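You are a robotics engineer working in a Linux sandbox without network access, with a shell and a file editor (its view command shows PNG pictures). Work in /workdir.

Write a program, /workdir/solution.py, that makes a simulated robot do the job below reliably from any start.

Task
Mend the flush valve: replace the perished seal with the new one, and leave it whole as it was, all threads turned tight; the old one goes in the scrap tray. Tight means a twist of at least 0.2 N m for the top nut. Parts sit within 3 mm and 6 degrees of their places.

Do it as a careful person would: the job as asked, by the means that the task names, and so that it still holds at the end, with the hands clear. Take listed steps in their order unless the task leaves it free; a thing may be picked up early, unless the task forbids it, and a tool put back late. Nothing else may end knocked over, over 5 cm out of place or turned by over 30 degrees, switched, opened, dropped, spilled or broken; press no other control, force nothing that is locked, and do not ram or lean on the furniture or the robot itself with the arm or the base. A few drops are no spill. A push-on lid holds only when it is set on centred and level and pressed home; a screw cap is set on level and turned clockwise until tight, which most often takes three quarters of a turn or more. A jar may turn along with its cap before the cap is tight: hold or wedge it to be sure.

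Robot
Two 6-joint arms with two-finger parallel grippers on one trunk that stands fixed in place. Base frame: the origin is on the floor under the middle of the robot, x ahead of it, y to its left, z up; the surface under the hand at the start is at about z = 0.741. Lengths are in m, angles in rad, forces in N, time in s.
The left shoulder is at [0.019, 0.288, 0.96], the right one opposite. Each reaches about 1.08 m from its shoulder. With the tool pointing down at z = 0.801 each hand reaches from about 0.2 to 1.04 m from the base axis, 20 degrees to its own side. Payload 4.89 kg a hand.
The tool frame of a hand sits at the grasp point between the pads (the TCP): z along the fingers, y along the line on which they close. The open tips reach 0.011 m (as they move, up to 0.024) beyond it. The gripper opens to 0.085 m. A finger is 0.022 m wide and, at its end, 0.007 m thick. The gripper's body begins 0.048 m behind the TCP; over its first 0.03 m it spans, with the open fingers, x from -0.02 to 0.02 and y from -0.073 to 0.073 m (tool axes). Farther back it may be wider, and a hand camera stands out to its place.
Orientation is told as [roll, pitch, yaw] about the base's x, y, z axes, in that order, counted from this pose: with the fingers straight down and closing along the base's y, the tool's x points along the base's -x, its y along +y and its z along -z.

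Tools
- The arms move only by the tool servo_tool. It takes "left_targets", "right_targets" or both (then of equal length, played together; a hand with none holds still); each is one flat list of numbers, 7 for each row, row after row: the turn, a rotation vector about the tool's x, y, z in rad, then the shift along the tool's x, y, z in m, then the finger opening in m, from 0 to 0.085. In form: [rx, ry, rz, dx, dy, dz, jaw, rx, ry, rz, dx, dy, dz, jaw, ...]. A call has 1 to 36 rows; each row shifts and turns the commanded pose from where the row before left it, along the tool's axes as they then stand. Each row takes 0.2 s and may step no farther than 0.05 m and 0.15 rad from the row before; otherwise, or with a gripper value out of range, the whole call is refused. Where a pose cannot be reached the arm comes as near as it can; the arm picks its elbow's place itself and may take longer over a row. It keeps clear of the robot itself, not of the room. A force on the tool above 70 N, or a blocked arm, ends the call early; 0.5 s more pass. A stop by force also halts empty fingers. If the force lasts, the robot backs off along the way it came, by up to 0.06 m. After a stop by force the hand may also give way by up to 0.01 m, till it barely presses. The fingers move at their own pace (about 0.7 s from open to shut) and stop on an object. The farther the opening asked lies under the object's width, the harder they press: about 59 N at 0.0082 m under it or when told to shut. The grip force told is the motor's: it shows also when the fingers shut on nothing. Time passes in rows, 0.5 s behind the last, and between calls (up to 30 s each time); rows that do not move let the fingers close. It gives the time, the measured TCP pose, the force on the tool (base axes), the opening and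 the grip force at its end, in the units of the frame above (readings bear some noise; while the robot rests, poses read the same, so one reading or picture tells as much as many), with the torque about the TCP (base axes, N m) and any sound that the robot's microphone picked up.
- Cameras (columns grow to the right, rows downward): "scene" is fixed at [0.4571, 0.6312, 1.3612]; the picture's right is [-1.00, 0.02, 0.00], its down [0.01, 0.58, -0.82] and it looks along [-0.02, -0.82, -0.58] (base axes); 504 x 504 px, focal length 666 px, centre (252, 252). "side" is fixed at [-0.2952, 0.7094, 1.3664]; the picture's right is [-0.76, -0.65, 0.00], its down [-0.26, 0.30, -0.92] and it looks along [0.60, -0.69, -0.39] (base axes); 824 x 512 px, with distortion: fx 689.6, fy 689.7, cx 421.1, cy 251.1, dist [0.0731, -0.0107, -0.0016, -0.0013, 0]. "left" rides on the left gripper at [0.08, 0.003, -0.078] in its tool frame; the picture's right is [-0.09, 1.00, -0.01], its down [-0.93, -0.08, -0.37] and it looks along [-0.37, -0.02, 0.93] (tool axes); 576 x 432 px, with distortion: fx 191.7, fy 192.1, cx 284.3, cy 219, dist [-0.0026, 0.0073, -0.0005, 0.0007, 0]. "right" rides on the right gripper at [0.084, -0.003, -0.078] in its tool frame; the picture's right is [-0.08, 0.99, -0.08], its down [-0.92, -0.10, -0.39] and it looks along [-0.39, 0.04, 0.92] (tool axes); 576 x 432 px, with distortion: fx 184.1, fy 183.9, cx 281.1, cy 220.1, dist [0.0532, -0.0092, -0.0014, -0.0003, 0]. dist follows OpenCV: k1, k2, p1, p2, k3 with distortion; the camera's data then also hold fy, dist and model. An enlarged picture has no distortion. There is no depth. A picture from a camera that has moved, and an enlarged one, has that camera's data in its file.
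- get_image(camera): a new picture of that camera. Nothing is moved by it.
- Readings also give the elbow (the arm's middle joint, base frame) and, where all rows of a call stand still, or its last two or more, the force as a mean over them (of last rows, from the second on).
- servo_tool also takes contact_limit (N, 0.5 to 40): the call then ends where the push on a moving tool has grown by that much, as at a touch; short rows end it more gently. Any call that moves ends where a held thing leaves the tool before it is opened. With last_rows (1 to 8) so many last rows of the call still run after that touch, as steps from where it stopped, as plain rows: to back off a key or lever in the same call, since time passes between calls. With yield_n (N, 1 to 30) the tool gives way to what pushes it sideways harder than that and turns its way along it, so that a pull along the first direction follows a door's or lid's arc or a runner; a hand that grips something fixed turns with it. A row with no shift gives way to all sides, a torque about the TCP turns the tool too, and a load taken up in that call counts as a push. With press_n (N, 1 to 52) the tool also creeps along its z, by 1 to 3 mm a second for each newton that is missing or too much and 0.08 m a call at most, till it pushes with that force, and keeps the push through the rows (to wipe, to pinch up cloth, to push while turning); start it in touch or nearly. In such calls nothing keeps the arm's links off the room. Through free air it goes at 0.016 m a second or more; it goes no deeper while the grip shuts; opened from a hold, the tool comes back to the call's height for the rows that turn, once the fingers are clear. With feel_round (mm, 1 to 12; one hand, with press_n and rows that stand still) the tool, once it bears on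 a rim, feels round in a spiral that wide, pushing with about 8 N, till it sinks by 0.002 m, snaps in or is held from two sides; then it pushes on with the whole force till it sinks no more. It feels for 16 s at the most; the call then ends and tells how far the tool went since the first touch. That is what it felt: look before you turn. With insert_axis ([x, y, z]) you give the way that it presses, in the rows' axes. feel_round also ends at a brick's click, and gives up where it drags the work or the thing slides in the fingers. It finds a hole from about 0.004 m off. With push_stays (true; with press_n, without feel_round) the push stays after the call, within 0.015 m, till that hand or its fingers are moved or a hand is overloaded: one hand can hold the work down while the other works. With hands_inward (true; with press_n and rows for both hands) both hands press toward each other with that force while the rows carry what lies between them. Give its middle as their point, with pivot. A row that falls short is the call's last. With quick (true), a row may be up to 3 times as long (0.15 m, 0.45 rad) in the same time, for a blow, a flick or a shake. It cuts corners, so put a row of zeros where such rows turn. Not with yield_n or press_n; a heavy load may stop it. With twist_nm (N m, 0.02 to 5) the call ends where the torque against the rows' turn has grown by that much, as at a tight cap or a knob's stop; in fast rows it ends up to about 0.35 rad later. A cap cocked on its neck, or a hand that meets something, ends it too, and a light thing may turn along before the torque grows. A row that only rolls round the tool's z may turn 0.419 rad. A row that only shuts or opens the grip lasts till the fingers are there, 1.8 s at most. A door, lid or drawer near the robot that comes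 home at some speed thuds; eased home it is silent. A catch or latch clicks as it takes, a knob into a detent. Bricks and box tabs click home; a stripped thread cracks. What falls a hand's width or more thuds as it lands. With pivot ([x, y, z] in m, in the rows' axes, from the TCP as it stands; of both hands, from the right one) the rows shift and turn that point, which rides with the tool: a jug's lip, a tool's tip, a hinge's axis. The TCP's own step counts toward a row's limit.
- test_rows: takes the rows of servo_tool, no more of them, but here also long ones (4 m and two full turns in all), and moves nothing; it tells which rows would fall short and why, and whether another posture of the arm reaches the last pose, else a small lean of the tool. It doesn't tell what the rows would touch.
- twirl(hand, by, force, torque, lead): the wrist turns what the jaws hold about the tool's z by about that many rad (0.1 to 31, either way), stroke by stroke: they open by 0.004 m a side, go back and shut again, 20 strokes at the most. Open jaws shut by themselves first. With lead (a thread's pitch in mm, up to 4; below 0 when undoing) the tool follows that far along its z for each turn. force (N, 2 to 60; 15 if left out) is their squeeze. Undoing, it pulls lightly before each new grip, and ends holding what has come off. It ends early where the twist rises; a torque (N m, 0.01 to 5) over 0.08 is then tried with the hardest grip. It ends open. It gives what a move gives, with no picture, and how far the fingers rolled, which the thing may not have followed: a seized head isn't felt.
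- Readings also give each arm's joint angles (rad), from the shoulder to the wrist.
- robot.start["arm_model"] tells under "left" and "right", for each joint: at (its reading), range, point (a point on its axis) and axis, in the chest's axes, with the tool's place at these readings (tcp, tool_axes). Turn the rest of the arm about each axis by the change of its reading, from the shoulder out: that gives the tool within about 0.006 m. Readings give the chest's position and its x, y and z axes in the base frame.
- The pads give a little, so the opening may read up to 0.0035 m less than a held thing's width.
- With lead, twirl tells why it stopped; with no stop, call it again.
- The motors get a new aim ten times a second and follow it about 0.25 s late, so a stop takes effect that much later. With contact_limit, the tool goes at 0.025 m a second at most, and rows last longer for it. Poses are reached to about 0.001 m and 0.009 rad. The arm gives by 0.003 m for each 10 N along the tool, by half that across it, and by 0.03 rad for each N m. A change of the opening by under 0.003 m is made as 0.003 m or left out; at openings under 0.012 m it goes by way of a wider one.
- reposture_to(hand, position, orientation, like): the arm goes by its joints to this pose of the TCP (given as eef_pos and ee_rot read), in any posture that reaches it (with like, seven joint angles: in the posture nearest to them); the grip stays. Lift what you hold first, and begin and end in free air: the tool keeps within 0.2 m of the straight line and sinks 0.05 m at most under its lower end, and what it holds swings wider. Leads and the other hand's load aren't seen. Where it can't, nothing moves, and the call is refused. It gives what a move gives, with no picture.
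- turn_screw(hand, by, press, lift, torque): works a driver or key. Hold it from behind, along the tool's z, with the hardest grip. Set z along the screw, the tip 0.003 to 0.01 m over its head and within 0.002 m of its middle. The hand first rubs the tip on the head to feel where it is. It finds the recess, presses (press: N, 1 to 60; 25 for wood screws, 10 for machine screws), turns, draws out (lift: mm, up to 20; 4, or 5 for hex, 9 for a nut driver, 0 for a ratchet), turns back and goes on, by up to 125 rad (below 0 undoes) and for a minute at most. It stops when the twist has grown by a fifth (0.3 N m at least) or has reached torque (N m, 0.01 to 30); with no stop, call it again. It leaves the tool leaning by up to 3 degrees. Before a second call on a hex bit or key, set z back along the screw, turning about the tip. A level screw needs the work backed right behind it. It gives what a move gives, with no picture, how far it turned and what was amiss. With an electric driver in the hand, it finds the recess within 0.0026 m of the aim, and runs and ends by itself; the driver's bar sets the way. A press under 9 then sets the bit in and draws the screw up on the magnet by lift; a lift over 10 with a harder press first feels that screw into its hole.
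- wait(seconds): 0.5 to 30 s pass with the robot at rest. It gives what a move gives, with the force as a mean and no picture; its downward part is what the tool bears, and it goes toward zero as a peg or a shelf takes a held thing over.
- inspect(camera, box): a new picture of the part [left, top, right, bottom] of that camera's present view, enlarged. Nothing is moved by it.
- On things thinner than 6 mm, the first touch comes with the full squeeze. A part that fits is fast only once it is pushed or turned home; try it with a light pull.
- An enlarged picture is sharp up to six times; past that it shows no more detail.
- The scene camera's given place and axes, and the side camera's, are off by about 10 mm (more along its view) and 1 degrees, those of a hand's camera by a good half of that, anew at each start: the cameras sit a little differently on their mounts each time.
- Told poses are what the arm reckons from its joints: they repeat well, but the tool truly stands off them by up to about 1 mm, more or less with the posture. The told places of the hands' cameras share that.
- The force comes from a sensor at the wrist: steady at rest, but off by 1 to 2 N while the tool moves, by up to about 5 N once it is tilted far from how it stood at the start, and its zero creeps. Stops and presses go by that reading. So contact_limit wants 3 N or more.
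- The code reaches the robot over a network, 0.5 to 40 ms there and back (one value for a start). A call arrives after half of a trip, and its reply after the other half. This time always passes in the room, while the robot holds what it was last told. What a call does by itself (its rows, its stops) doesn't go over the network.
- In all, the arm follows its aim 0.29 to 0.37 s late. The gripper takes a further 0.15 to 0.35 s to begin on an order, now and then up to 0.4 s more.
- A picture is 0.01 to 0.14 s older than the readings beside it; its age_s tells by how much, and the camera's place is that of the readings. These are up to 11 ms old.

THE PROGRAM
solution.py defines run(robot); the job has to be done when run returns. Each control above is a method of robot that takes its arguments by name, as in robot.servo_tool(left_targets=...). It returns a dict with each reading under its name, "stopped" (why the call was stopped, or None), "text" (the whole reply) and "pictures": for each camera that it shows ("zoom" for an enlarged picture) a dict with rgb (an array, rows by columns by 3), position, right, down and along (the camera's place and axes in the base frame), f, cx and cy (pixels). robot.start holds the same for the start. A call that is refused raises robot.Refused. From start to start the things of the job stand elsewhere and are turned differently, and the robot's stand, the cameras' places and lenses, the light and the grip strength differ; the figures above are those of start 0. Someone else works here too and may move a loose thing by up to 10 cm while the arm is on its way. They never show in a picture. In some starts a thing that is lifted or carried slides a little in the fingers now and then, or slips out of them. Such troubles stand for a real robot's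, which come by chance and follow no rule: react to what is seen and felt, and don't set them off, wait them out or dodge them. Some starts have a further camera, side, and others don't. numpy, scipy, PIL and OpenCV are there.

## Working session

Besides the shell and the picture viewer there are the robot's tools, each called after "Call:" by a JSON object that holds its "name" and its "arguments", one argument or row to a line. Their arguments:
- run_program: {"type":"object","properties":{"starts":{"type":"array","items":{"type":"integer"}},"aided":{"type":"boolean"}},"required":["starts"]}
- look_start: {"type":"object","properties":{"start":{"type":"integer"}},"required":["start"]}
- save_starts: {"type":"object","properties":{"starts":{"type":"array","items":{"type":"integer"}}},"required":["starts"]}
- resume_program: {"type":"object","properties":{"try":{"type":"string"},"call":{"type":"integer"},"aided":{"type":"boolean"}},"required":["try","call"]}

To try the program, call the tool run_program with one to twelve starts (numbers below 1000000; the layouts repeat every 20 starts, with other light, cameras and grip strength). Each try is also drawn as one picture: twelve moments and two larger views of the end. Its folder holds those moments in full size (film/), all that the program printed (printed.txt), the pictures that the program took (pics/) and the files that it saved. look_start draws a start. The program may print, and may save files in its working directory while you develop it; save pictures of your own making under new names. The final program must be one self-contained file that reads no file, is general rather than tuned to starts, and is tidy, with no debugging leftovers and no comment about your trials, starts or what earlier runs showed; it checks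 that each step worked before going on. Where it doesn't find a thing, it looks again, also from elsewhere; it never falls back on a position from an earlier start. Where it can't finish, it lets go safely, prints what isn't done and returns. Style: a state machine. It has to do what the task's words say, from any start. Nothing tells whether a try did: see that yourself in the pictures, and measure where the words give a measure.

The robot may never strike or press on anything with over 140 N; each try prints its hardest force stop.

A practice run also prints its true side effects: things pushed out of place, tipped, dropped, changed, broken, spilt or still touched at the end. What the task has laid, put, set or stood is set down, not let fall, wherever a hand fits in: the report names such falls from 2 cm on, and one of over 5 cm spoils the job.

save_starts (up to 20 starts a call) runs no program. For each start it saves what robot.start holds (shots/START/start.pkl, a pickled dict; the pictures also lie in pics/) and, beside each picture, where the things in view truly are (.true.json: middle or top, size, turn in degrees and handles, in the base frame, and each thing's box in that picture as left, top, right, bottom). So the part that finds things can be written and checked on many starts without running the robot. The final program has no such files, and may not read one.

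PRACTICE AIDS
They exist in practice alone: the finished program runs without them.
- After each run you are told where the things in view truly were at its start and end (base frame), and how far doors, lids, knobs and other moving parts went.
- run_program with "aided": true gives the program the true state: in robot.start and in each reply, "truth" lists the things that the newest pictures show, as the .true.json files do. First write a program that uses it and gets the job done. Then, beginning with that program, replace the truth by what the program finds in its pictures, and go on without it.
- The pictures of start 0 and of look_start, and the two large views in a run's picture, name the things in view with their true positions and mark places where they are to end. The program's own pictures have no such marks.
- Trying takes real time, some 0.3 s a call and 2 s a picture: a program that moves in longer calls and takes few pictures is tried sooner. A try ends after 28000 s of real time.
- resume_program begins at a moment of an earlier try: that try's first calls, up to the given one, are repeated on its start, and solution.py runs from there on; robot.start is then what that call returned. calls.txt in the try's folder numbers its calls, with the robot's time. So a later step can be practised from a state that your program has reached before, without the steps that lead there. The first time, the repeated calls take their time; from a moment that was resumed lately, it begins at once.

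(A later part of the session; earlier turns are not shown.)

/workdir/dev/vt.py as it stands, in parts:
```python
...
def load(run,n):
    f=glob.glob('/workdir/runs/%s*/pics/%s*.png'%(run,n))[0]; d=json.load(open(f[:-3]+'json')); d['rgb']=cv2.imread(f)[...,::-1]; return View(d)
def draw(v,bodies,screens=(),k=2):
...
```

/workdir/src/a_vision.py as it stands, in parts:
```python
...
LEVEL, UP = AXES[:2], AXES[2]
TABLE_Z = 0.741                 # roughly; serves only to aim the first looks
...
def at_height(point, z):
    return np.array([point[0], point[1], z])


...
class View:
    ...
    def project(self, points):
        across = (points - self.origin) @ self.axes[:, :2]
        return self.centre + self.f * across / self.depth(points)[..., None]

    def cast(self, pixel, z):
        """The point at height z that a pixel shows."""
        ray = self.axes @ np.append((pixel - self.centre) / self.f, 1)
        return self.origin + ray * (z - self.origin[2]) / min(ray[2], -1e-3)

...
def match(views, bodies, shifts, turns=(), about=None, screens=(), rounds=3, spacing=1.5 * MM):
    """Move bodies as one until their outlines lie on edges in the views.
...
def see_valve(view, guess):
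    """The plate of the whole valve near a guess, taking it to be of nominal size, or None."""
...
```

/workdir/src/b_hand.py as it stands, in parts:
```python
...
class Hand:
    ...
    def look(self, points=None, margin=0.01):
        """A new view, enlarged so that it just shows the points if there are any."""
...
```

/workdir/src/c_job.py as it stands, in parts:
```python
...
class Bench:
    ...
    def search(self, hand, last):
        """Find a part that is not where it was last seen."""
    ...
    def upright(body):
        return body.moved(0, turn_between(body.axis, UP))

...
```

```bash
        self.review_load(hand, [self.view_of(hand, hand.held, 0.012)])
        hand.settle(hand.bringing(spot + 0.04 * UP, pose.heading))
        touched = hand.feel(-0.046 * UP)
        tips = hand.pose.place(np.array([0.011, 0, tip_reach(hand.gap)]))
        if not touched or min(hand.held.foot[2], tips[2]) > spot[2] + 0.005:
            raise Setback(f"the {name} did not come down on its spot")
        self.leave(hand, replace(self.upright(hand.held), foot=at_height(hand.held.foot, spot[2])))

    def leave(self, hand, body):
        """Let go of a part that now stands, and rise until the fingers clear it."""
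        kind = KINDS[body.name]
        self.parts[body.name] = body
        hand.let_go(min(kind.opening, hand.gap + 0.012))
        hand.lift(max(0.04, kind.height - kind.hold + 0.035), step=0.02)

    def offer(self, heading):
        """Hold the left hand's load upright just over the rod, as both cameras see it."""
        hand, watcher = self.hands
        if apart(hand.held.foot, self.base.foot) > 0.01:
            self.make_room(hand)
            self.travel(hand, hand.bringing(self.rod_top + 0.018 * UP, heading))
        self.travel(watcher, self.stance(watcher, self.base.foot, WATCHING, 0.75, 0.15, 0.19))
        for _ in range(4):
            rod = replace(self.base, name="rod")
            views = [each.look([*hand.held.clouds(), rod.at(0.09)], 0.016) for each in self.hands]
            for view in views:
                view.screens = hand.fingers_before(view, hand.held.foot)
            self.review_load(hand, views)
            rod = match(views, [rod], LEVEL * 0.0025, screens=hand.held.clouds()).body
            before = hand.held
            hand.settle(hand.bringing(rod.at(ROD_TOP) + 0.008 * UP, heading))
            if apart(before.foot, rod.foot) < 0.003 and before.tilt < 0.04:
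                return views
        raise Setback(f"the {hand.load.name} does not line up with the rod")

    def lower_over_rod(self, hand):
        """Lower the load to its seat; where it rests on something, try again close by."""
        seat = self.seated(hand.load.name)
        start = hand.pose
        for offset in np.vstack([np.zeros(3), ring(1.4 * MM, 6), ring(2.8 * MM, 10)]):
            if offset.any():
                hand.lift(0.003)
                hand.settle(Pose(at_height(start.point + offset, hand.pose.point[2]), start.axes))
            hand.feel((seat.foot[2] - 0.005 - hand.held.foot[2]) * UP, force=6)
            if hand.held.foot[2] < seat.foot[2] + 0.0022:
                return
        raise Setback(f"the {seat.name} does not go down to its seat")

    def slide_seal(self, hand, height, holder=None):
        """Slide the held seal along the rod, which it hugs, until its foot is at a height."""
        sliding = False
        for _ in range(14):
            before = hand.held.foot[2]
            way = height - before
            if abs(way) < 0.002:
                return
            if abs(hand.push) > 58:
                break
            if holder:
                holder.press(np.clip(8 - hand.push, 25, 58))
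            stride = abs(way) - 0.005 if sliding else min(0.008, (64 - abs(hand.push)) * GIVE)
            hand.lift(np.sign(way) * min(abs(way), max(stride, 0.003)), step=0.006)
            sliding = abs(hand.held.foot[2] - before) > 0.6 * max(stride, 0.003)
        raise Setback(f"the {hand.load.name} does not slide along the rod")

    def hold_rod(self, height):
        """Grip the rod from the side with the left hand's fingertips."""
        hand = self.left
        heading = self.heading(hand, SIDEWAYS)
        axes = attitude(heading, 0.85)
        pose = Pose(at_height(self.base.foot, height) - 0.021 * axes[:, 2], axes)
        before = pose.shifted(-0.045 * bearing(heading))
        hand.jaw = 0.022
        self.travel(hand, before)
        hand.settle(before)
        if hand.feel(pose.point - before.point, force=6):
            raise Setback("the fingers met something on their way to the rod")
        hand.settle(pose)
        hand.shut(ROD_WIDTH * self.base.scale)

    def release_rod(self):
        hand = self.left
        if hand.grips():
            hand.press(0)
        hand.let_go(0.022)
        hand.move(hand.aim.shifted(-0.045 * bearing(hand.aim.heading)), step=0.02)

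    def nut_is_on(self, hand):
        """Tell whether the valve hangs on the gripped nut when that is raised a little."""
        hand.lift(0.003)
        hangs = hand.push < -1.0
        if not hangs:
            hand.lift(0.003)
            hangs = hand.push < -1.0
            hand.lift(-0.003)
        hand.move(hand.aim.raised(-0.003))
        return hangs

    def regrip_nut(self, hand, roll):
        """Open, roll the wrist to this far clockwise of its middle and grip the nut again."""
        nut = replace(self.seated("nut"), foot=at_height(self.base.foot, self.parts["nut"].foot[2]))
        heading = hand.neutral(nut.foot) - roll
        hand.let_go(0.04)
        hand.roll(wrap(hand.aim.heading - hand.neutral(nut.foot)) + roll, hand.aim.point)
        hand.settle(self.grasp(nut, heading))
        hand.shut(KINDS["nut"].width * nut.scale)

    def turn_nut(self, hand, angle, **limit):
        """Turn the gripped nut clockwise, following its thread. Tells whether the limit ended it."""
        middle = hand.neutral(self.base.foot)
        before = wrap(hand.pose.heading - middle)
        axis = hand.aim.place(hand.load.foot) if hand.load else hand.aim.point
        stopped = hand.roll(angle, axis, -PITCH * angle, **limit)
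        turned = before - wrap(hand.pose.heading - middle)
        self.parts["nut"] = self.parts["nut"].moved(-PITCH * turned * UP)
        return stopped


# ---------------------------------------------------------------- the job

class State(Enum):
    """The steps of the job in their order; each has a method of its name."""
    FIND_VALVE = "find the valve"
    MEASURE_VALVE = "measure the valve"
    SURVEY_BOARD = "find the new seal and the scrap tray"
    UNSCREW_NUT = "unscrew the nut"
    PARK_NUT = "set the nut aside"
    PARK_HOUSING = "take off the housing"
    PARK_TUBE = "take off the tube and the float"
    PULL_SEAL = "pull off the old seal"
    SCRAP_SEAL = "put the old seal in the scrap tray"
    FIT_SEAL = "fit the new seal"
    FIT_TUBE = "put back the tube and the float"
    FIT_HOUSING = "put back the housing"
    START_NUT = "start the nut on its thread"
    TIGHTEN_NUT = "tighten the nut"
    INSPECT = "inspect the work"


class Job(Bench):
    """The state machine: a state that meets a setback is tried again from a safe pose."""

    ATTEMPTS = 5

    def __init__(self, robot):
        super().__init__(robot)
        self.refused = robot.Refused
        self.pillar_yaw = 0.0

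    def run(self):
        states, setbacks = list(State), 0
        while states and setbacks < self.ATTEMPTS:
            try:
                if setbacks:
                    self.recover()
                getattr(self, states[0].name.lower())()
            except (Setback, self.refused) as setback:
                print(f"Setback while trying to {states[0].value}: {setback}")
                setbacks += 1
            else:
                states, setbacks = states[1:], 0
        if states:
            self.give_up()
            print("Not done: " + "; ".join(state.value for state in states))
        else:
            print("The valve is mended and the old seal is in the scrap tray.")

    def recover(self):
        """Take the strain off, note what was lost and draw empty hands back."""
        for hand in reversed(self.hands):
            load, hand.load = hand.load, None
            hand.follow([hand.aim], rest=3)
            hand.load = load
            if load and not hand.grips():
                self.parts[load.name] = self.upright(hand.held)
                hand.load = None
            if hand.load and self.on_rod(hand.held):
                hand.press(0)
        if self.left.aim.lean > 0.8 and not self.left.load:
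            self.release_rod()
        for hand in self.hands:
            if self.base and not hand.load:
                hand.let_go(hand.gap + 0.02)
                hand.aim = hand.pose
                self.stand_by(hand)

    def give_up(self):
        """Set down what is held and take the hands clear, as far as that goes."""
        with suppress(Setback, self.refused):
            self.recover()
        for hand in self.hands:
            with suppress(Setback, self.refused):
                if hand.load and not self.on_rod(hand.held):
                    spot = self.bare_spot(hand.load.name, (-0.13, 0.0))
                    self.travel(hand, hand.bringing(spot + 0.05 * UP, self.heading(hand, HANDY)))
                if hand.load:
                    hand.feel((self.base.foot[2] - 0.02 - hand.held.foot[2]) * UP)
                    self.leave(hand, hand.held)
                    self.stand_by(hand)

    # -- finding

    def find_valve(self):
        for point in (None, (0.45, 0.15), (0.65, 0.15), (0.35, 0.3)):
            for hand in self.hands:
                view = hand.first_view
                if point:
                    place = np.array([point[0], point[1] * hand.sign, TABLE_Z + 0.36])
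                    hand.move(Pose(place, attitude(-0.5 * hand.sign, 0.2)), rest=2)
                    view = hand.look()
                for spot in valve_spots(view)[:2]:
                    self.base = see_valve(hand.look([spot, spot + 0.14 * UP], 0.09), spot)
                    if self.base:
                        self.base = self.upright(self.base)
                        return
        raise Setback("the valve is nowhere to be seen")

    def measure_valve(self):
        """Look at the valve from several sides; that gives its size and the cameras' errors."""
        self.base = replace(self.base, foot=at_height(self.base.foot, TABLE_Z + 0.012))
        sightings = {hand: self.sightings_of(hand) for hand in reversed(self.hands)}
        results = calibrate([sightings[hand] for hand in self.hands])
        (base, mount_error), (other, _) = results
        if np.linalg.norm(base.foot - other.foot) > 0.006 or abs(base.scale - 1) > 0.15:
            raise Setback("the two cameras disagree about the valve")
        views = [view.corrected(mount_error) for view, _ in sightings[self.left]]
        self.base = base
        for hand, (plate, mount_error) in zip(self.hands, results):
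            hand.mount_error, hand.bias = mount_error, base.foot - plate.foot
            hand.aim = hand.pose
        self.parts = {name: self.seated(name) for name in KINDS if name != "new seal"}
        self.parts["nut"] = match(views, [self.parts["nut"]], [0.005 * UP]).body
        self.parts["housing"] = see_pillars(views, self.parts["housing"])
        self.pillar_yaw = angle_of(self.parts["housing"].axes[:, 0])

    def sightings_of(self, hand):
        self.make_room(hand)
        sights, foot = [], self.base.foot
        for look in CALIBRATION_LOOKS:
            pose = self.stance(hand, foot, *look)
            wrist = pose.place(-0.24 * UP)
            excess = max(0.0, apart(wrist, hand.shoulder) - 0.84)
            pose = pose.shifted(excess * bearing(angle_of(hand.shoulder - wrist)))
            if len(sights) < 5 and hand.reaches(pose):
                self.travel(hand, pose)
                view = hand.look([foot + ring(0.065), foot + ring(0.03) + 0.13 * UP], 0.025)
                plate = see_valve(view, foot)
                if plate:
                    sights.append((view, plate))
        if len(sights) < 4:
            raise Setback(f"the {hand.side} camera does not show the valve well")
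        return sights

    def survey_board(self):
        self.stand_by(self.left)
        self.find_tray(self.right)
        self.stand_by(self.right)
        self.board_view = self.left.look()
        guess = replace(self.base, name="new seal", foot=2 * self.base.foot - self.tray)
        self.parts["new seal"] = self.search(self.left, guess)

    # -- stripping

    def unscrew_nut(self):
        hand, nut = self.left, self.parts["nut"]
        self.approach(hand, "nut", self.heading(hand, 0) - hand.neutral(nut.foot))
        for _ in range(14):
            self.regrip_nut(hand, STROKE / 2)
            self.turn_nut(hand, -STROKE)
            if not self.nut_is_on(hand):
                hand.held = self.parts["nut"]
                return
        raise Setback("the nut does not come off")

    def park(self, name, wish):
        hand = self.left
        self.pick(hand, name)
        self.lift_off(hand)
        if name == "nut":
            hand.roll(wrap(hand.aim.heading - hand.neutral(hand.aim.point)), hand.aim.point)
        self.set_down(hand, self.bare_spot(name, wish))
        self.parts[name] = self.recognise(hand, self.parts[name]) or self.search(hand, self.parts[name])

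    def park_nut(self):
        self.park("nut", (-0.12, -0.13))

    def park_housing(self):
        self.park("housing", (-0.14, 0.0))

    def park_tube(self):
        self.park("tube", (-0.135, 0.16))

    def pull_seal(self):
        """The base lies loose, so the left hand holds the rod down: over the seal, then under it."""
        hand, top = self.right, self.rod_top[2]
        self.pick(hand, "old seal", SIDEWAYS)
        for hold, height in ((top - 0.014, top - 0.034),
                             (self.seated("old seal").foot[2] + 0.014, top + 0.012)):
            if self.on_rod(hand.held) and hand.held.foot[2] < height - 0.004:
                self.hold_rod(hold)
                self.slide_seal(hand, height, holder=self.left)
                hand.press(0)
                self.release_rod()
        self.travel(self.left, self.stance(self.left, self.base.foot, 1.0, 0.6, 0.12, 0.19))
        self.check_base(self.left)

    def scrap_seal(self):
        hand = self.right
        self.make_room(hand)
        self.pick(hand, "old seal")
        self.find_tray(hand)
        self.set_down(hand, self.tray + TRAY_FLOOR * UP)
        self.check_scrap()

    def check_scrap(self):
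        hand, seal = self.right, self.parts["old seal"]
        self.find_tray(hand)
        seal = self.parts["old seal"] = self.recognise(hand, seal, 0.02) or self.search(hand, seal)
        if not self.in_tray(seal.foot):
            raise Setback("the old seal does not lie in the tray")

    # -- building up

    def check_seated(self, name):
        """See with both cameras that a part sits in its place."""
        part, seat = self.parts[name], self.seated(name)
        views = [self.view_of(hand, part, 0.01) for hand in self.hands]
        found = match(views, [part], AXES * 0.006, LEVEL * 0.05)
        self.parts[name] = self.upright(self.centred(views, found.body))
        off = np.linalg.norm(self.parts[name].foot - seat.foot)
        if found.support < 0.5 or off > 0.0028 or found.body.tilt > 0.07:
            raise Setback(f"the {name} does not sit in its place")
        return views

    def fit_seal(self):
        hand, seat = self.left, self.seated("new seal")
        self.pick(hand, "new seal")
        if not self.on_rod(hand.held):
            self.offer(self.heading(hand, HANDY))
            hand.tare += hand.push
            hand.feel(-0.012 * UP)
        self.slide_seal(hand, seat.foot[2] + 0.002)
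        hand.feel(-0.012 * UP, force=10)
        hand.press(0)
        self.leave(hand, self.upright(hand.held))
        self.check_seated("new seal")

    def fit_tube(self):
        hand = self.left
        self.pick(hand, "tube")
        self.lift_off(hand)
        self.offer(self.heading(hand, HANDY))
        self.lower_over_rod(hand)
        self.leave(hand, self.upright(hand.held))
        self.check_seated("tube")

    def pillars_off(self, housing):
        return wrap(angle_of(housing.axes[:, 0]) - self.pillar_yaw, np.pi / 2)

    def fit_housing(self):
        hand = self.left
        self.pick(hand, "housing")
        self.lift_off(hand)
        for _ in range(2):
            views = self.offer(hand.pose.heading - self.pillars_off(hand.held))
            hand.held = see_pillars([self.view_of(self.right, hand.held, 0.004)], hand.held)
            if abs(self.pillars_off(hand.held)) < 0.04:
                break
        self.lower_over_rod(hand)
        self.leave(hand, self.upright(hand.held))
        views = self.check_seated("housing")
        self.parts["housing"] = see_pillars(views, self.parts["housing"])
        if abs(self.pillars_off(self.parts["housing"])) > 0.09:
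            raise Setback("the housing is not turned as it was")

    def start_nut(self):
        hand = self.left
        self.pick(hand, "nut")
        self.lift_off(hand)
        self.offer(self.heading(hand, HANDY))
        self.make_room(hand)
        back = wrap(hand.aim.heading - hand.neutral(self.base.foot)) - STROKE / 2
        hand.roll(back, hand.aim.place(hand.load.foot))
        hand.tare += hand.push
        if not hand.feel(-0.016 * UP):
            raise Setback("the nut did not meet the rod")
        hand.lift(-0.0015)
        self.parts["nut"] = hand.held
        self.turn_nut(hand, STROKE, twist_nm=0.15)
        if not self.nut_is_on(hand):
            raise Setback("the nut did not take the thread")
        hand.load = None

    def tighten_nut(self):
        hand = self.left
        if apart(hand.pose.point, self.base.foot) > 0.01:
            self.approach(hand, "nut", self.heading(hand, 0) - hand.neutral(self.base.foot))
        for _ in range(14):
            self.regrip_nut(hand, -STROKE / 2)
            slack = hand.twist
            if self.turn_nut(hand, STROKE - 0.3, twist_nm=0.1):
                for _ in range(10):
                    self.turn_nut(hand, 0.05, rest=1)
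                    if hand.twist - slack > TIGHT:
                        self.leave(hand, self.seated("nut"))
                        return
        raise Setback("the nut does not come tight")

    def inspect(self):
        self.travel(self.right, self.stance(self.right, self.base.foot, WATCHING, 0.75, 0.15, 0.19))
        self.check_seated("nut")
        self.stand_by(self.left)
        self.check_scrap()
        self.stand_by(self.right)


def run(robot):
    Job(robot).run()
EOF
python - <<'EOF'
s=open('/workdir/src/a_vision.py').read()
s=s.replace('''from copy import copy
from dataclasses import dataclass, replace
''','''from contextlib import suppress
from copy import copy
from dataclasses import dataclass, replace
from enum import Enum
from functools import partial
''')
open('/workdir/src/a_vision.py','w').write(s)
EOF
cat > dev/wrap.py <<'EOF'


# ================= dev only: logging (never feeds back into the program)
import time as _time, traceback as _tb, pickle as _pk
_NAMES={'nut':'top nut','housing':'valve housing','tube':'lift tube','bare tube':'lift tube','float':'valve float','old seal':'perished seal','new seal':'new seal','plate':'flush valve base','rod':'flush valve base'}
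_H={'nut':.009,'housing':.055,'tube':.034,'bare tube':.034,'old seal':.003,'new seal':.003,'plate':.064,'rod':.064,'float':.019}
class _L:
    f=None; T={}; n=0; seen={}; clock=0
def _log(*a):
    if _L.f is None: _L.f=open('log.txt','w')
    print(*a,file=_L.f); _L.f.flush()
def _v(x,k=1000,d=1): return '['+' '.join('%.*f'%(d,k*a) for a in x)+']'
def _err(b):
    t=_L.T.get(_NAMES[b.name])
    return '' if t is None else 'ERR'+_v(b.at(_H[b.name])-np.array(t['centre']))+' ttilt %s'%t['tilt']
class _Robot:
    def __init__(s,r): s.r=r; s.start=r.start; s.Refused=r.Refused; s.up(r.start)
    def up(s,r):
        out=[]
        for t in r.get('truth',[]) or []:
            _L.T[t['name']]=t
            if 'centre' in t:
                k=(np.array(t['centre']),t.get('yaw',0),t.get('tilt',0)); o=_L.seen.get(t['name'])
                if o is None or abs(o[0]-k[0]).max()>0.0015 or abs(o[1]-k[1])>2 or abs(o[2]-k[2])>1:
                    _L.seen[t['name']]=k; out.append('{%s %s y%d t%d}'%(t['name'][-7:],_v(k[0],d=0),k[1],k[2]))
        return out
    def __getattr__(s,name):
        def call(**k):
            _L.n+=1
            r=getattr(s.r,name)(**k); ch=s.up(r)
            if name=='servo_tool':
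                h='left' if 'left_targets' in k else 'right'; _L.clock=r['clock']
                who=[f.name for f in _tb.extract_stack()[-7:-2] if f.name not in('move','run','_w','follow')][-2:]
                _log(_L.n,h[0],'/'.join(who),'t%.0f'%r['clock'],_v(r[h+'_eef_pos']),'F'+_v(r.get(h+'_mean force',r[h+'_wrist_force']),1),'M%.2f'%r[h+'_wrist_torque'][2],'g%.1f'%(1000*r[h+'_finger_gap']),
                     'TOUCH' if 'was asked' in (r['stopped'] or '') else 'TWIST' if 'amount asked' in (r['stopped'] or '') else r['stopped'] or '',
                     *[l for l in r['text'].split('\n') if not l.startswith(('left','right','chest','clock','taken','stopped'))],*ch)
            elif name=='test_rows':
                if 'every row' not in r['text']: _log(_L.n,'test',r['text'][:150])
            else: _log(_L.n,'pic',k.get('camera'),*ch)
            return r
        return call
_match0=match
def match(views,bodies,*a,**k):
    m=_match0(views,bodies,*a,**k)
    who=_tb.extract_stack()[-2].name
    if who!='fit_valve': _log('   match',who,m.body.name,'sup %.2f'%m.support,'d'+_v(m.body.foot-bodies[0].foot),'tilt %.1f'%np.degrees(m.body.tilt),_err(m.body))
    _L.matches.append((_L.n,who,[(v.origin,v.axes,v.screens) for v in views],[(b.name,b.foot,b.axes,b.scale) for b in bodies],[(b.name,b.foot,b.axes,b.scale) for b in m.bodies])) if who!='fit_valve' else 0
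    return m
_L.matches=[]
_see0=see_valve
def see_valve(v,g):
    b=_see0(v,g); _log('   see_valve',b and _v(b.foot)); return b
_cal0=calibrate
def calibrate(s):
    r=_cal0(s)
    for b,m in r: _log('   calib',_v(b.foot),'scale %.4f yaw %.1f'%(b.scale,np.degrees(angle_of(b.axes[:,0]))),_v(m),_err(b))
    if 'valve housing' in _L.T: _log('   true scale',_L.T['valve housing']['size'][2]/.11)
    return r
_tray0=see_tray
def see_tray(v,n):
    p=_tray0(v,n); t=_L.T.get('scrap tray'); _log('   tray',None if p is None else (_v(p),t and 'ERR'+_v((p-t['centre'])[:2]))); return p
_pil0=see_pillars
def see_pillars(v,h):
    b=_pil0(v,h); _log('   pillars %.1f'%np.degrees(angle_of(b.axes[:,0])),_L.T.get('valve housing',{}).get('yaw')); return b
def _wrapstate(n):
    f=getattr(Job,n)
    def _w(s):
        _log('==',n,'t%.0f'%_L.clock,'real %.0f'%(_time.time()-_L.t0))
        try: return f(s)
        except Exception as e: _log('!! SETBACK',repr(e)); raise
    setattr(Job,n,_w)
for _n in [s.name.lower() for s in State]+['recover','give_up']: _wrapstate(_n)
def run(robot):
    _L.t0=_time.time()
    try: Job(_Robot(robot)).run()
    finally:
        _pk.dump(_L.matches,open('matches.pkl','wb')); _log('== end t%.0f real %.0f'%(_L.clock,_time.time()-_L.t0))
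EOF
cat > mk.sh <<'EOF'
#!/bin/sh
# mk.sh [final]
cd /workdir
cat src/a_vision.py src/b_hand.py src/c_job.py > solution.py
cp solution.py dev/sol.py
[ "$1" = final ] || cat dev/wrap.py >> solution.py
python -c "import ast;ast.parse(open('solution.py').read())" && python -m pyflakes dev/sol.py 2>/dev/null; python -c "import solution"; awk 'length>100{print FILENAME": "FNR" too long"}' dev/sol.py
EOF
chmod +x mk.sh; ./mk.sh; wc -l dev/sol.py; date
```

```text
dev/sol.py: 719 too long
dev/sol.py: 1152 too long
dev/sol.py: 1325 too long
dev/sol.py: 1337 too long
1461 dev/sol.py
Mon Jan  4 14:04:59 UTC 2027
```

```bash
cd /workdir && python - <<'EOF'
s=open('src/c_job.py').read()
s=s.replace('''                    self.base = see_valve(hand.look([spot, spot + 0.14 * UP], 0.09), spot)
                    if self.base:
                        self.base = self.upright(self.base)
                        return
''','''                    close = hand.look([spot, spot + 0.14 * UP], 0.09)
                    plate = see_valve(close, spot)
                    if plate:
                        foot = close.cast(close.project(plate.foot), spot[2])
                        self.base = replace(self.upright(plate), foot=foot)
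                        return
''')
s=s.replace('''        self.base = replace(self.base, foot=at_height(self.base.foot, TABLE_Z + 0.012))
''','')
open('src/c_job.py','w').write(s)
EOF
./mk.sh >/dev/null; cat > lg.py <<'EOF'
import sys,glob,re
# lg.py RUNGLOB a b [regex]
run=sorted(glob.glob('/workdir/runs/%s'%sys.argv[1]))[-1]; a,b=int(sys.argv[2]),int(sys.argv[3]); n=0
for l in open(run+'/log.txt').read().split('\n'):
    m=re.match(r'(\d+) ',l)
    if m: n=int(m.group(1))
    if a<=n<=b and (len(sys.argv)<5 or re.search(sys.argv[4],l)): print(re.sub(r'(?<=[ \[-])0\.','.',re.sub(' +',' ',l)))
EOF
```

```text
(no output)
```

Call:
{"name": "run_program", "arguments": {
  "starts": [0,1,2],
  "aided": true
}}

```text
start 0: the program ran to its end; ended at 182 s after 127 calls; force stops 5, the hardest at 118 N; side effects: fv base was pushed out of place; picture: runs/013_start0/film.png
truly, at the start (base frame, m): new seal middle [0.483, 0.136, 0.767], turned -55.0 degrees; lift tube middle [0.443, -0.064, 0.811], turned -89.0 degrees; valve float middle [0.443, -0.064, 0.797], turned -89.0 degrees; valve housing middle [0.443, -0.064, 0.812], turned -89.0 degrees; top nut middle [0.443, -0.064, 0.873], turned 70.0 degrees; perished seal middle [0.443, -0.064, 0.776], turned -89.0 degrees; scrap top [0.452, -0.252, 0.757], turned -71.0 degrees; scrap tray middle [0.452, -0.252, 0.766], turned -71.0 degrees; valve leaflet middle [0.777, -0.138, 0.874], turned -72.0 degrees; fire extinguisher middle [0.631, -0.616, 0.908], turned -179.0 degrees; flush valve base middle [0.443, -0.064, 0.813], turned -89.0 degrees; yellow t-shirt middle [0.62, 0.372, 0.769], its own corners (two of the hem, then the upper outer ends) [[0.557, 0.389, 0.743], [0.587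, 0.302, 0.743], [0.618, 0.276, 0.742], [0.575, 0.454, 0.742]], the middle of its top edge [0.72, 0.352, 0.743], 20% lying open; valve board middle [0.405, -0.065, 0.753], turned -89.0 degrees
truly, at the end (base frame, m): new seal middle [0.483, 0.136, 0.767], turned -55.0 degrees; lift tube middle [0.335, -0.19, 0.811], turned 124.0 degrees; valve float middle [0.335, -0.19, 0.797], turned 123.0 degrees; valve housing middle [0.335, -0.191, 0.812], turned 124.0 degrees; top nut middle [0.321, -0.065, 0.762], turned -25.0 degrees; perished seal middle [0.335, -0.19, 0.776], turned 124.0 degrees; scrap top [0.452, -0.252, 0.757], turned -71.0 degrees; scrap tray middle [0.452, -0.252, 0.766], turned -71.0 degrees; flush valve base middle [0.335, -0.19, 0.813], turned 124.0 degrees; yellow t-shirt middle [0.62, 0.372, 0.769], its own corners (two of the hem, then the upper outer ends) [[0.557, 0.389, 0.743], [0.587, 0.302, 0.743], [0.618, 0.276, 0.742], [0.575, 0.454, 0.742]], the middle of its top edge [0.72, 0.352, 0.743], 20% lying open; valve board middle [0.405, -0.065, 0.753], turned -89.0 degrees; fire extinguisher middle [0.631, -0.616, 0.908], turned -179.0 degrees
Setback while trying to set the nut aside: the left hand was stopped: stopped in row 10 (left hand): the force on the tool passed its limit at 118 N (the readings are from after the stop); the commanded pose is now the measured one
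Setback while trying to set the nut aside: the left hand was stopped: stopped in row 7 (left hand): the force on the tool passed its limit at 89 N (the readings are from after the stop); the commanded pose is now the measured one
Setback while trying to set the nut aside: the left hand was stopped: stopped in row 7 (left hand): the force on the tool passed its limit at 84 N (the readings are from after the stop); the commanded pose is now the measured one
Setback while trying to set the nut aside: the left hand was stopped: stopped in row 7 (left hand): the force on the tool passed its limit at 79 N (the readings are from after the stop); the commanded pose is now the measured one
Setback while trying to set the nut aside: the left hand was stopped: stopped in row 7 (left hand): the force on the tool passed its limit at 91 N (the readings are from after the stop); the commanded pose is now the measured one
Not done: set the nut aside; take off the housing; take off the tube and the float; pull off the old seal; put the old seal in the scrap tray; fit the new seal; put back the tube and the float; put back the housing; start the nut on its thread; tighten the nut; inspect the work

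start 1: the program ran to its end; ended at 151 s after 123 calls; force stops 0; side effects: none; picture: runs/013_start1/film.png
truly, at the start (base frame, m): new seal middle [0.866, 0.204, 0.769], turned -85.0 degrees; lift tube middle [0.824, -0.005, 0.815], turned -89.0 degrees; valve float middle [0.824, -0.005, 0.8], turned -89.0 degrees; valve housing middle [0.824, -0.005, 0.816], turned -89.0 degrees; top nut middle [0.824, -0.005, 0.878], turned -89.0 degrees; perished seal middle [0.824, -0.005, 0.779], turned -89.0 degrees; scrap top [0.865, -0.2, 0.758], turned 33.0 degrees; scrap tray middle [0.865, -0.2, 0.766], turned 33.0 degrees
truly, at the end (base frame, m): new seal middle [0.866, 0.204, 0.769], turned -85.0 degrees; lift tube middle [0.824, -0.005, 0.815], turned -89.0 degrees; valve float middle [0.824, -0.005, 0.8], turned -89.0 degrees; valve housing middle [0.824, -0.005, 0.816], turned -89.0 degrees; top nut middle [0.824, -0.005, 0.878], turned -89.0 degrees; perished seal middle [0.824, -0.005, 0.779], turned -89.0 degrees; scrap top [0.865, -0.2, 0.758], turned 33.0 degrees; scrap tray middle [0.865, -0.2, 0.766], turned 33.0 degrees; flush valve base middle [0.824, -0.005, 0.817], turned -89.0 degrees; valve board middle [0.786, -0.006, 0.754], turned -89.0 degrees; yellow t-shirt middle [0.995, 0.433, 0.77], its own corners (two of the hem, then the upper outer ends) [[0.932, 0.45, 0.744], [0.962, 0.363, 0.744], [0.993, 0.337, 0.743], [0.949, 0.514, 0.743]], the middle of its top edge [1.095, 0.415, 0.744], 20% lying open; fire extinguisher middle [1.018, -0.558, 0.907], turned -179.0 degrees
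Setback while trying to measure the valve: the right camera does not show the valve well
Setback while trying to measure the valve: the right camera does not show the valve well
Setback while trying to measure the valve: the right camera does not show the valve well
Setback while trying to measure the valve: the right camera does not show the valve well
Setback while trying to measure the valve: the right camera does not show the valve well
Not done: measure the valve; find the new seal and the scrap tray; unscrew the nut; set the nut aside; take off the housing; take off the tube and the float; pull off the old seal; put the old seal in the scrap tray; fit the new seal; put back the tube and the float; put back the housing; start the nut on its thread; tighten the nut; inspect the work

start 2: the program ran to its end; ended at 227 s after 173 calls; force stops 0; side effects: fv tube is still touched; picture: runs/013_start2/film.png
truly, at the start (base frame, m): new seal middle [0.561, 0.224, 0.765], turned -101.0 degrees; lift tube middle [0.53, 0.014, 0.812], turned -87.0 degrees; valve float middle [0.53, 0.014, 0.797], turned -87.0 degrees; valve housing middle [0.53, 0.014, 0.813], turned -87.0 degrees; top nut middle [0.53, 0.014, 0.877], turned -4.0 degrees; perished seal middle [0.53, 0.014, 0.775], turned -87.0 degrees; scrap top [0.568, -0.19, 0.754], turned 175.0 degrees; valve leaflet middle [0.77, 0.024, 0.87], turned -92.0 degrees; flush valve base middle [0.53, 0.014, 0.814], turned -87.0 degrees; scrap tray middle [0.568, -0.19, 0.762], turned 175.0 degrees; yellow t-shirt middle [0.689, 0.457, 0.765], its own corners (two of the hem, then the upper outer ends) [[0.626, 0.472, 0.739], [0.658, 0.386, 0.739], [0.69, 0.36, 0.738], [0.641, 0.537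, 0.738]], the middle of its top edge [0.79, 0.441, 0.739], 20% lying open; valve board middle [0.491, 0.012, 0.75], turned -87.0 degrees
truly, at the end (base frame, m): new seal middle [0.561, 0.224, 0.765], turned -101.0 degrees; lift tube middle [0.379, -0.072, 0.863], turned -87.0 degrees; valve float middle [0.38, -0.073, 0.848], turned -87.0 degrees; valve housing middle [0.391, 0.007, 0.805], turned -87.0 degrees; top nut middle [0.415, -0.12, 0.759], turned -174.0 degrees; perished seal middle [0.531, 0.014, 0.775], turned -87.0 degrees; scrap top [0.568, -0.19, 0.754], turned 175.0 degrees; valve board middle [0.491, 0.012, 0.75], turned -87.0 degrees; flush valve base middle [0.531, 0.014, 0.814], turned -87.0 degrees; scrap tray middle [0.568, -0.19, 0.762], turned 175.0 degrees; valve leaflet middle [0.77, 0.024, 0.87], turned -92.0 degrees; fire extinguisher middle [0.736, -0.53, 0.905], turned -177.0 degrees
Setback while trying to take off the tube and the float: the tube did not come down on its spot
Setback while trying to take off the tube and the float: the left hand did not get where it was sent
Setback while trying to take off the tube and the float: the left hand did not get where it was sent
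Setback while trying to take off the tube and the float: the left hand did not get where it was sent
Setback while trying to take off the tube and the float: the left hand did not get where it was sent
Not done: take off the tube and the float; pull off the old seal; put the old seal in the scrap tray; fit the new seal; put back the tube and the float; put back the housing; start the nut on its thread; tighten the nut; inspect the work
```

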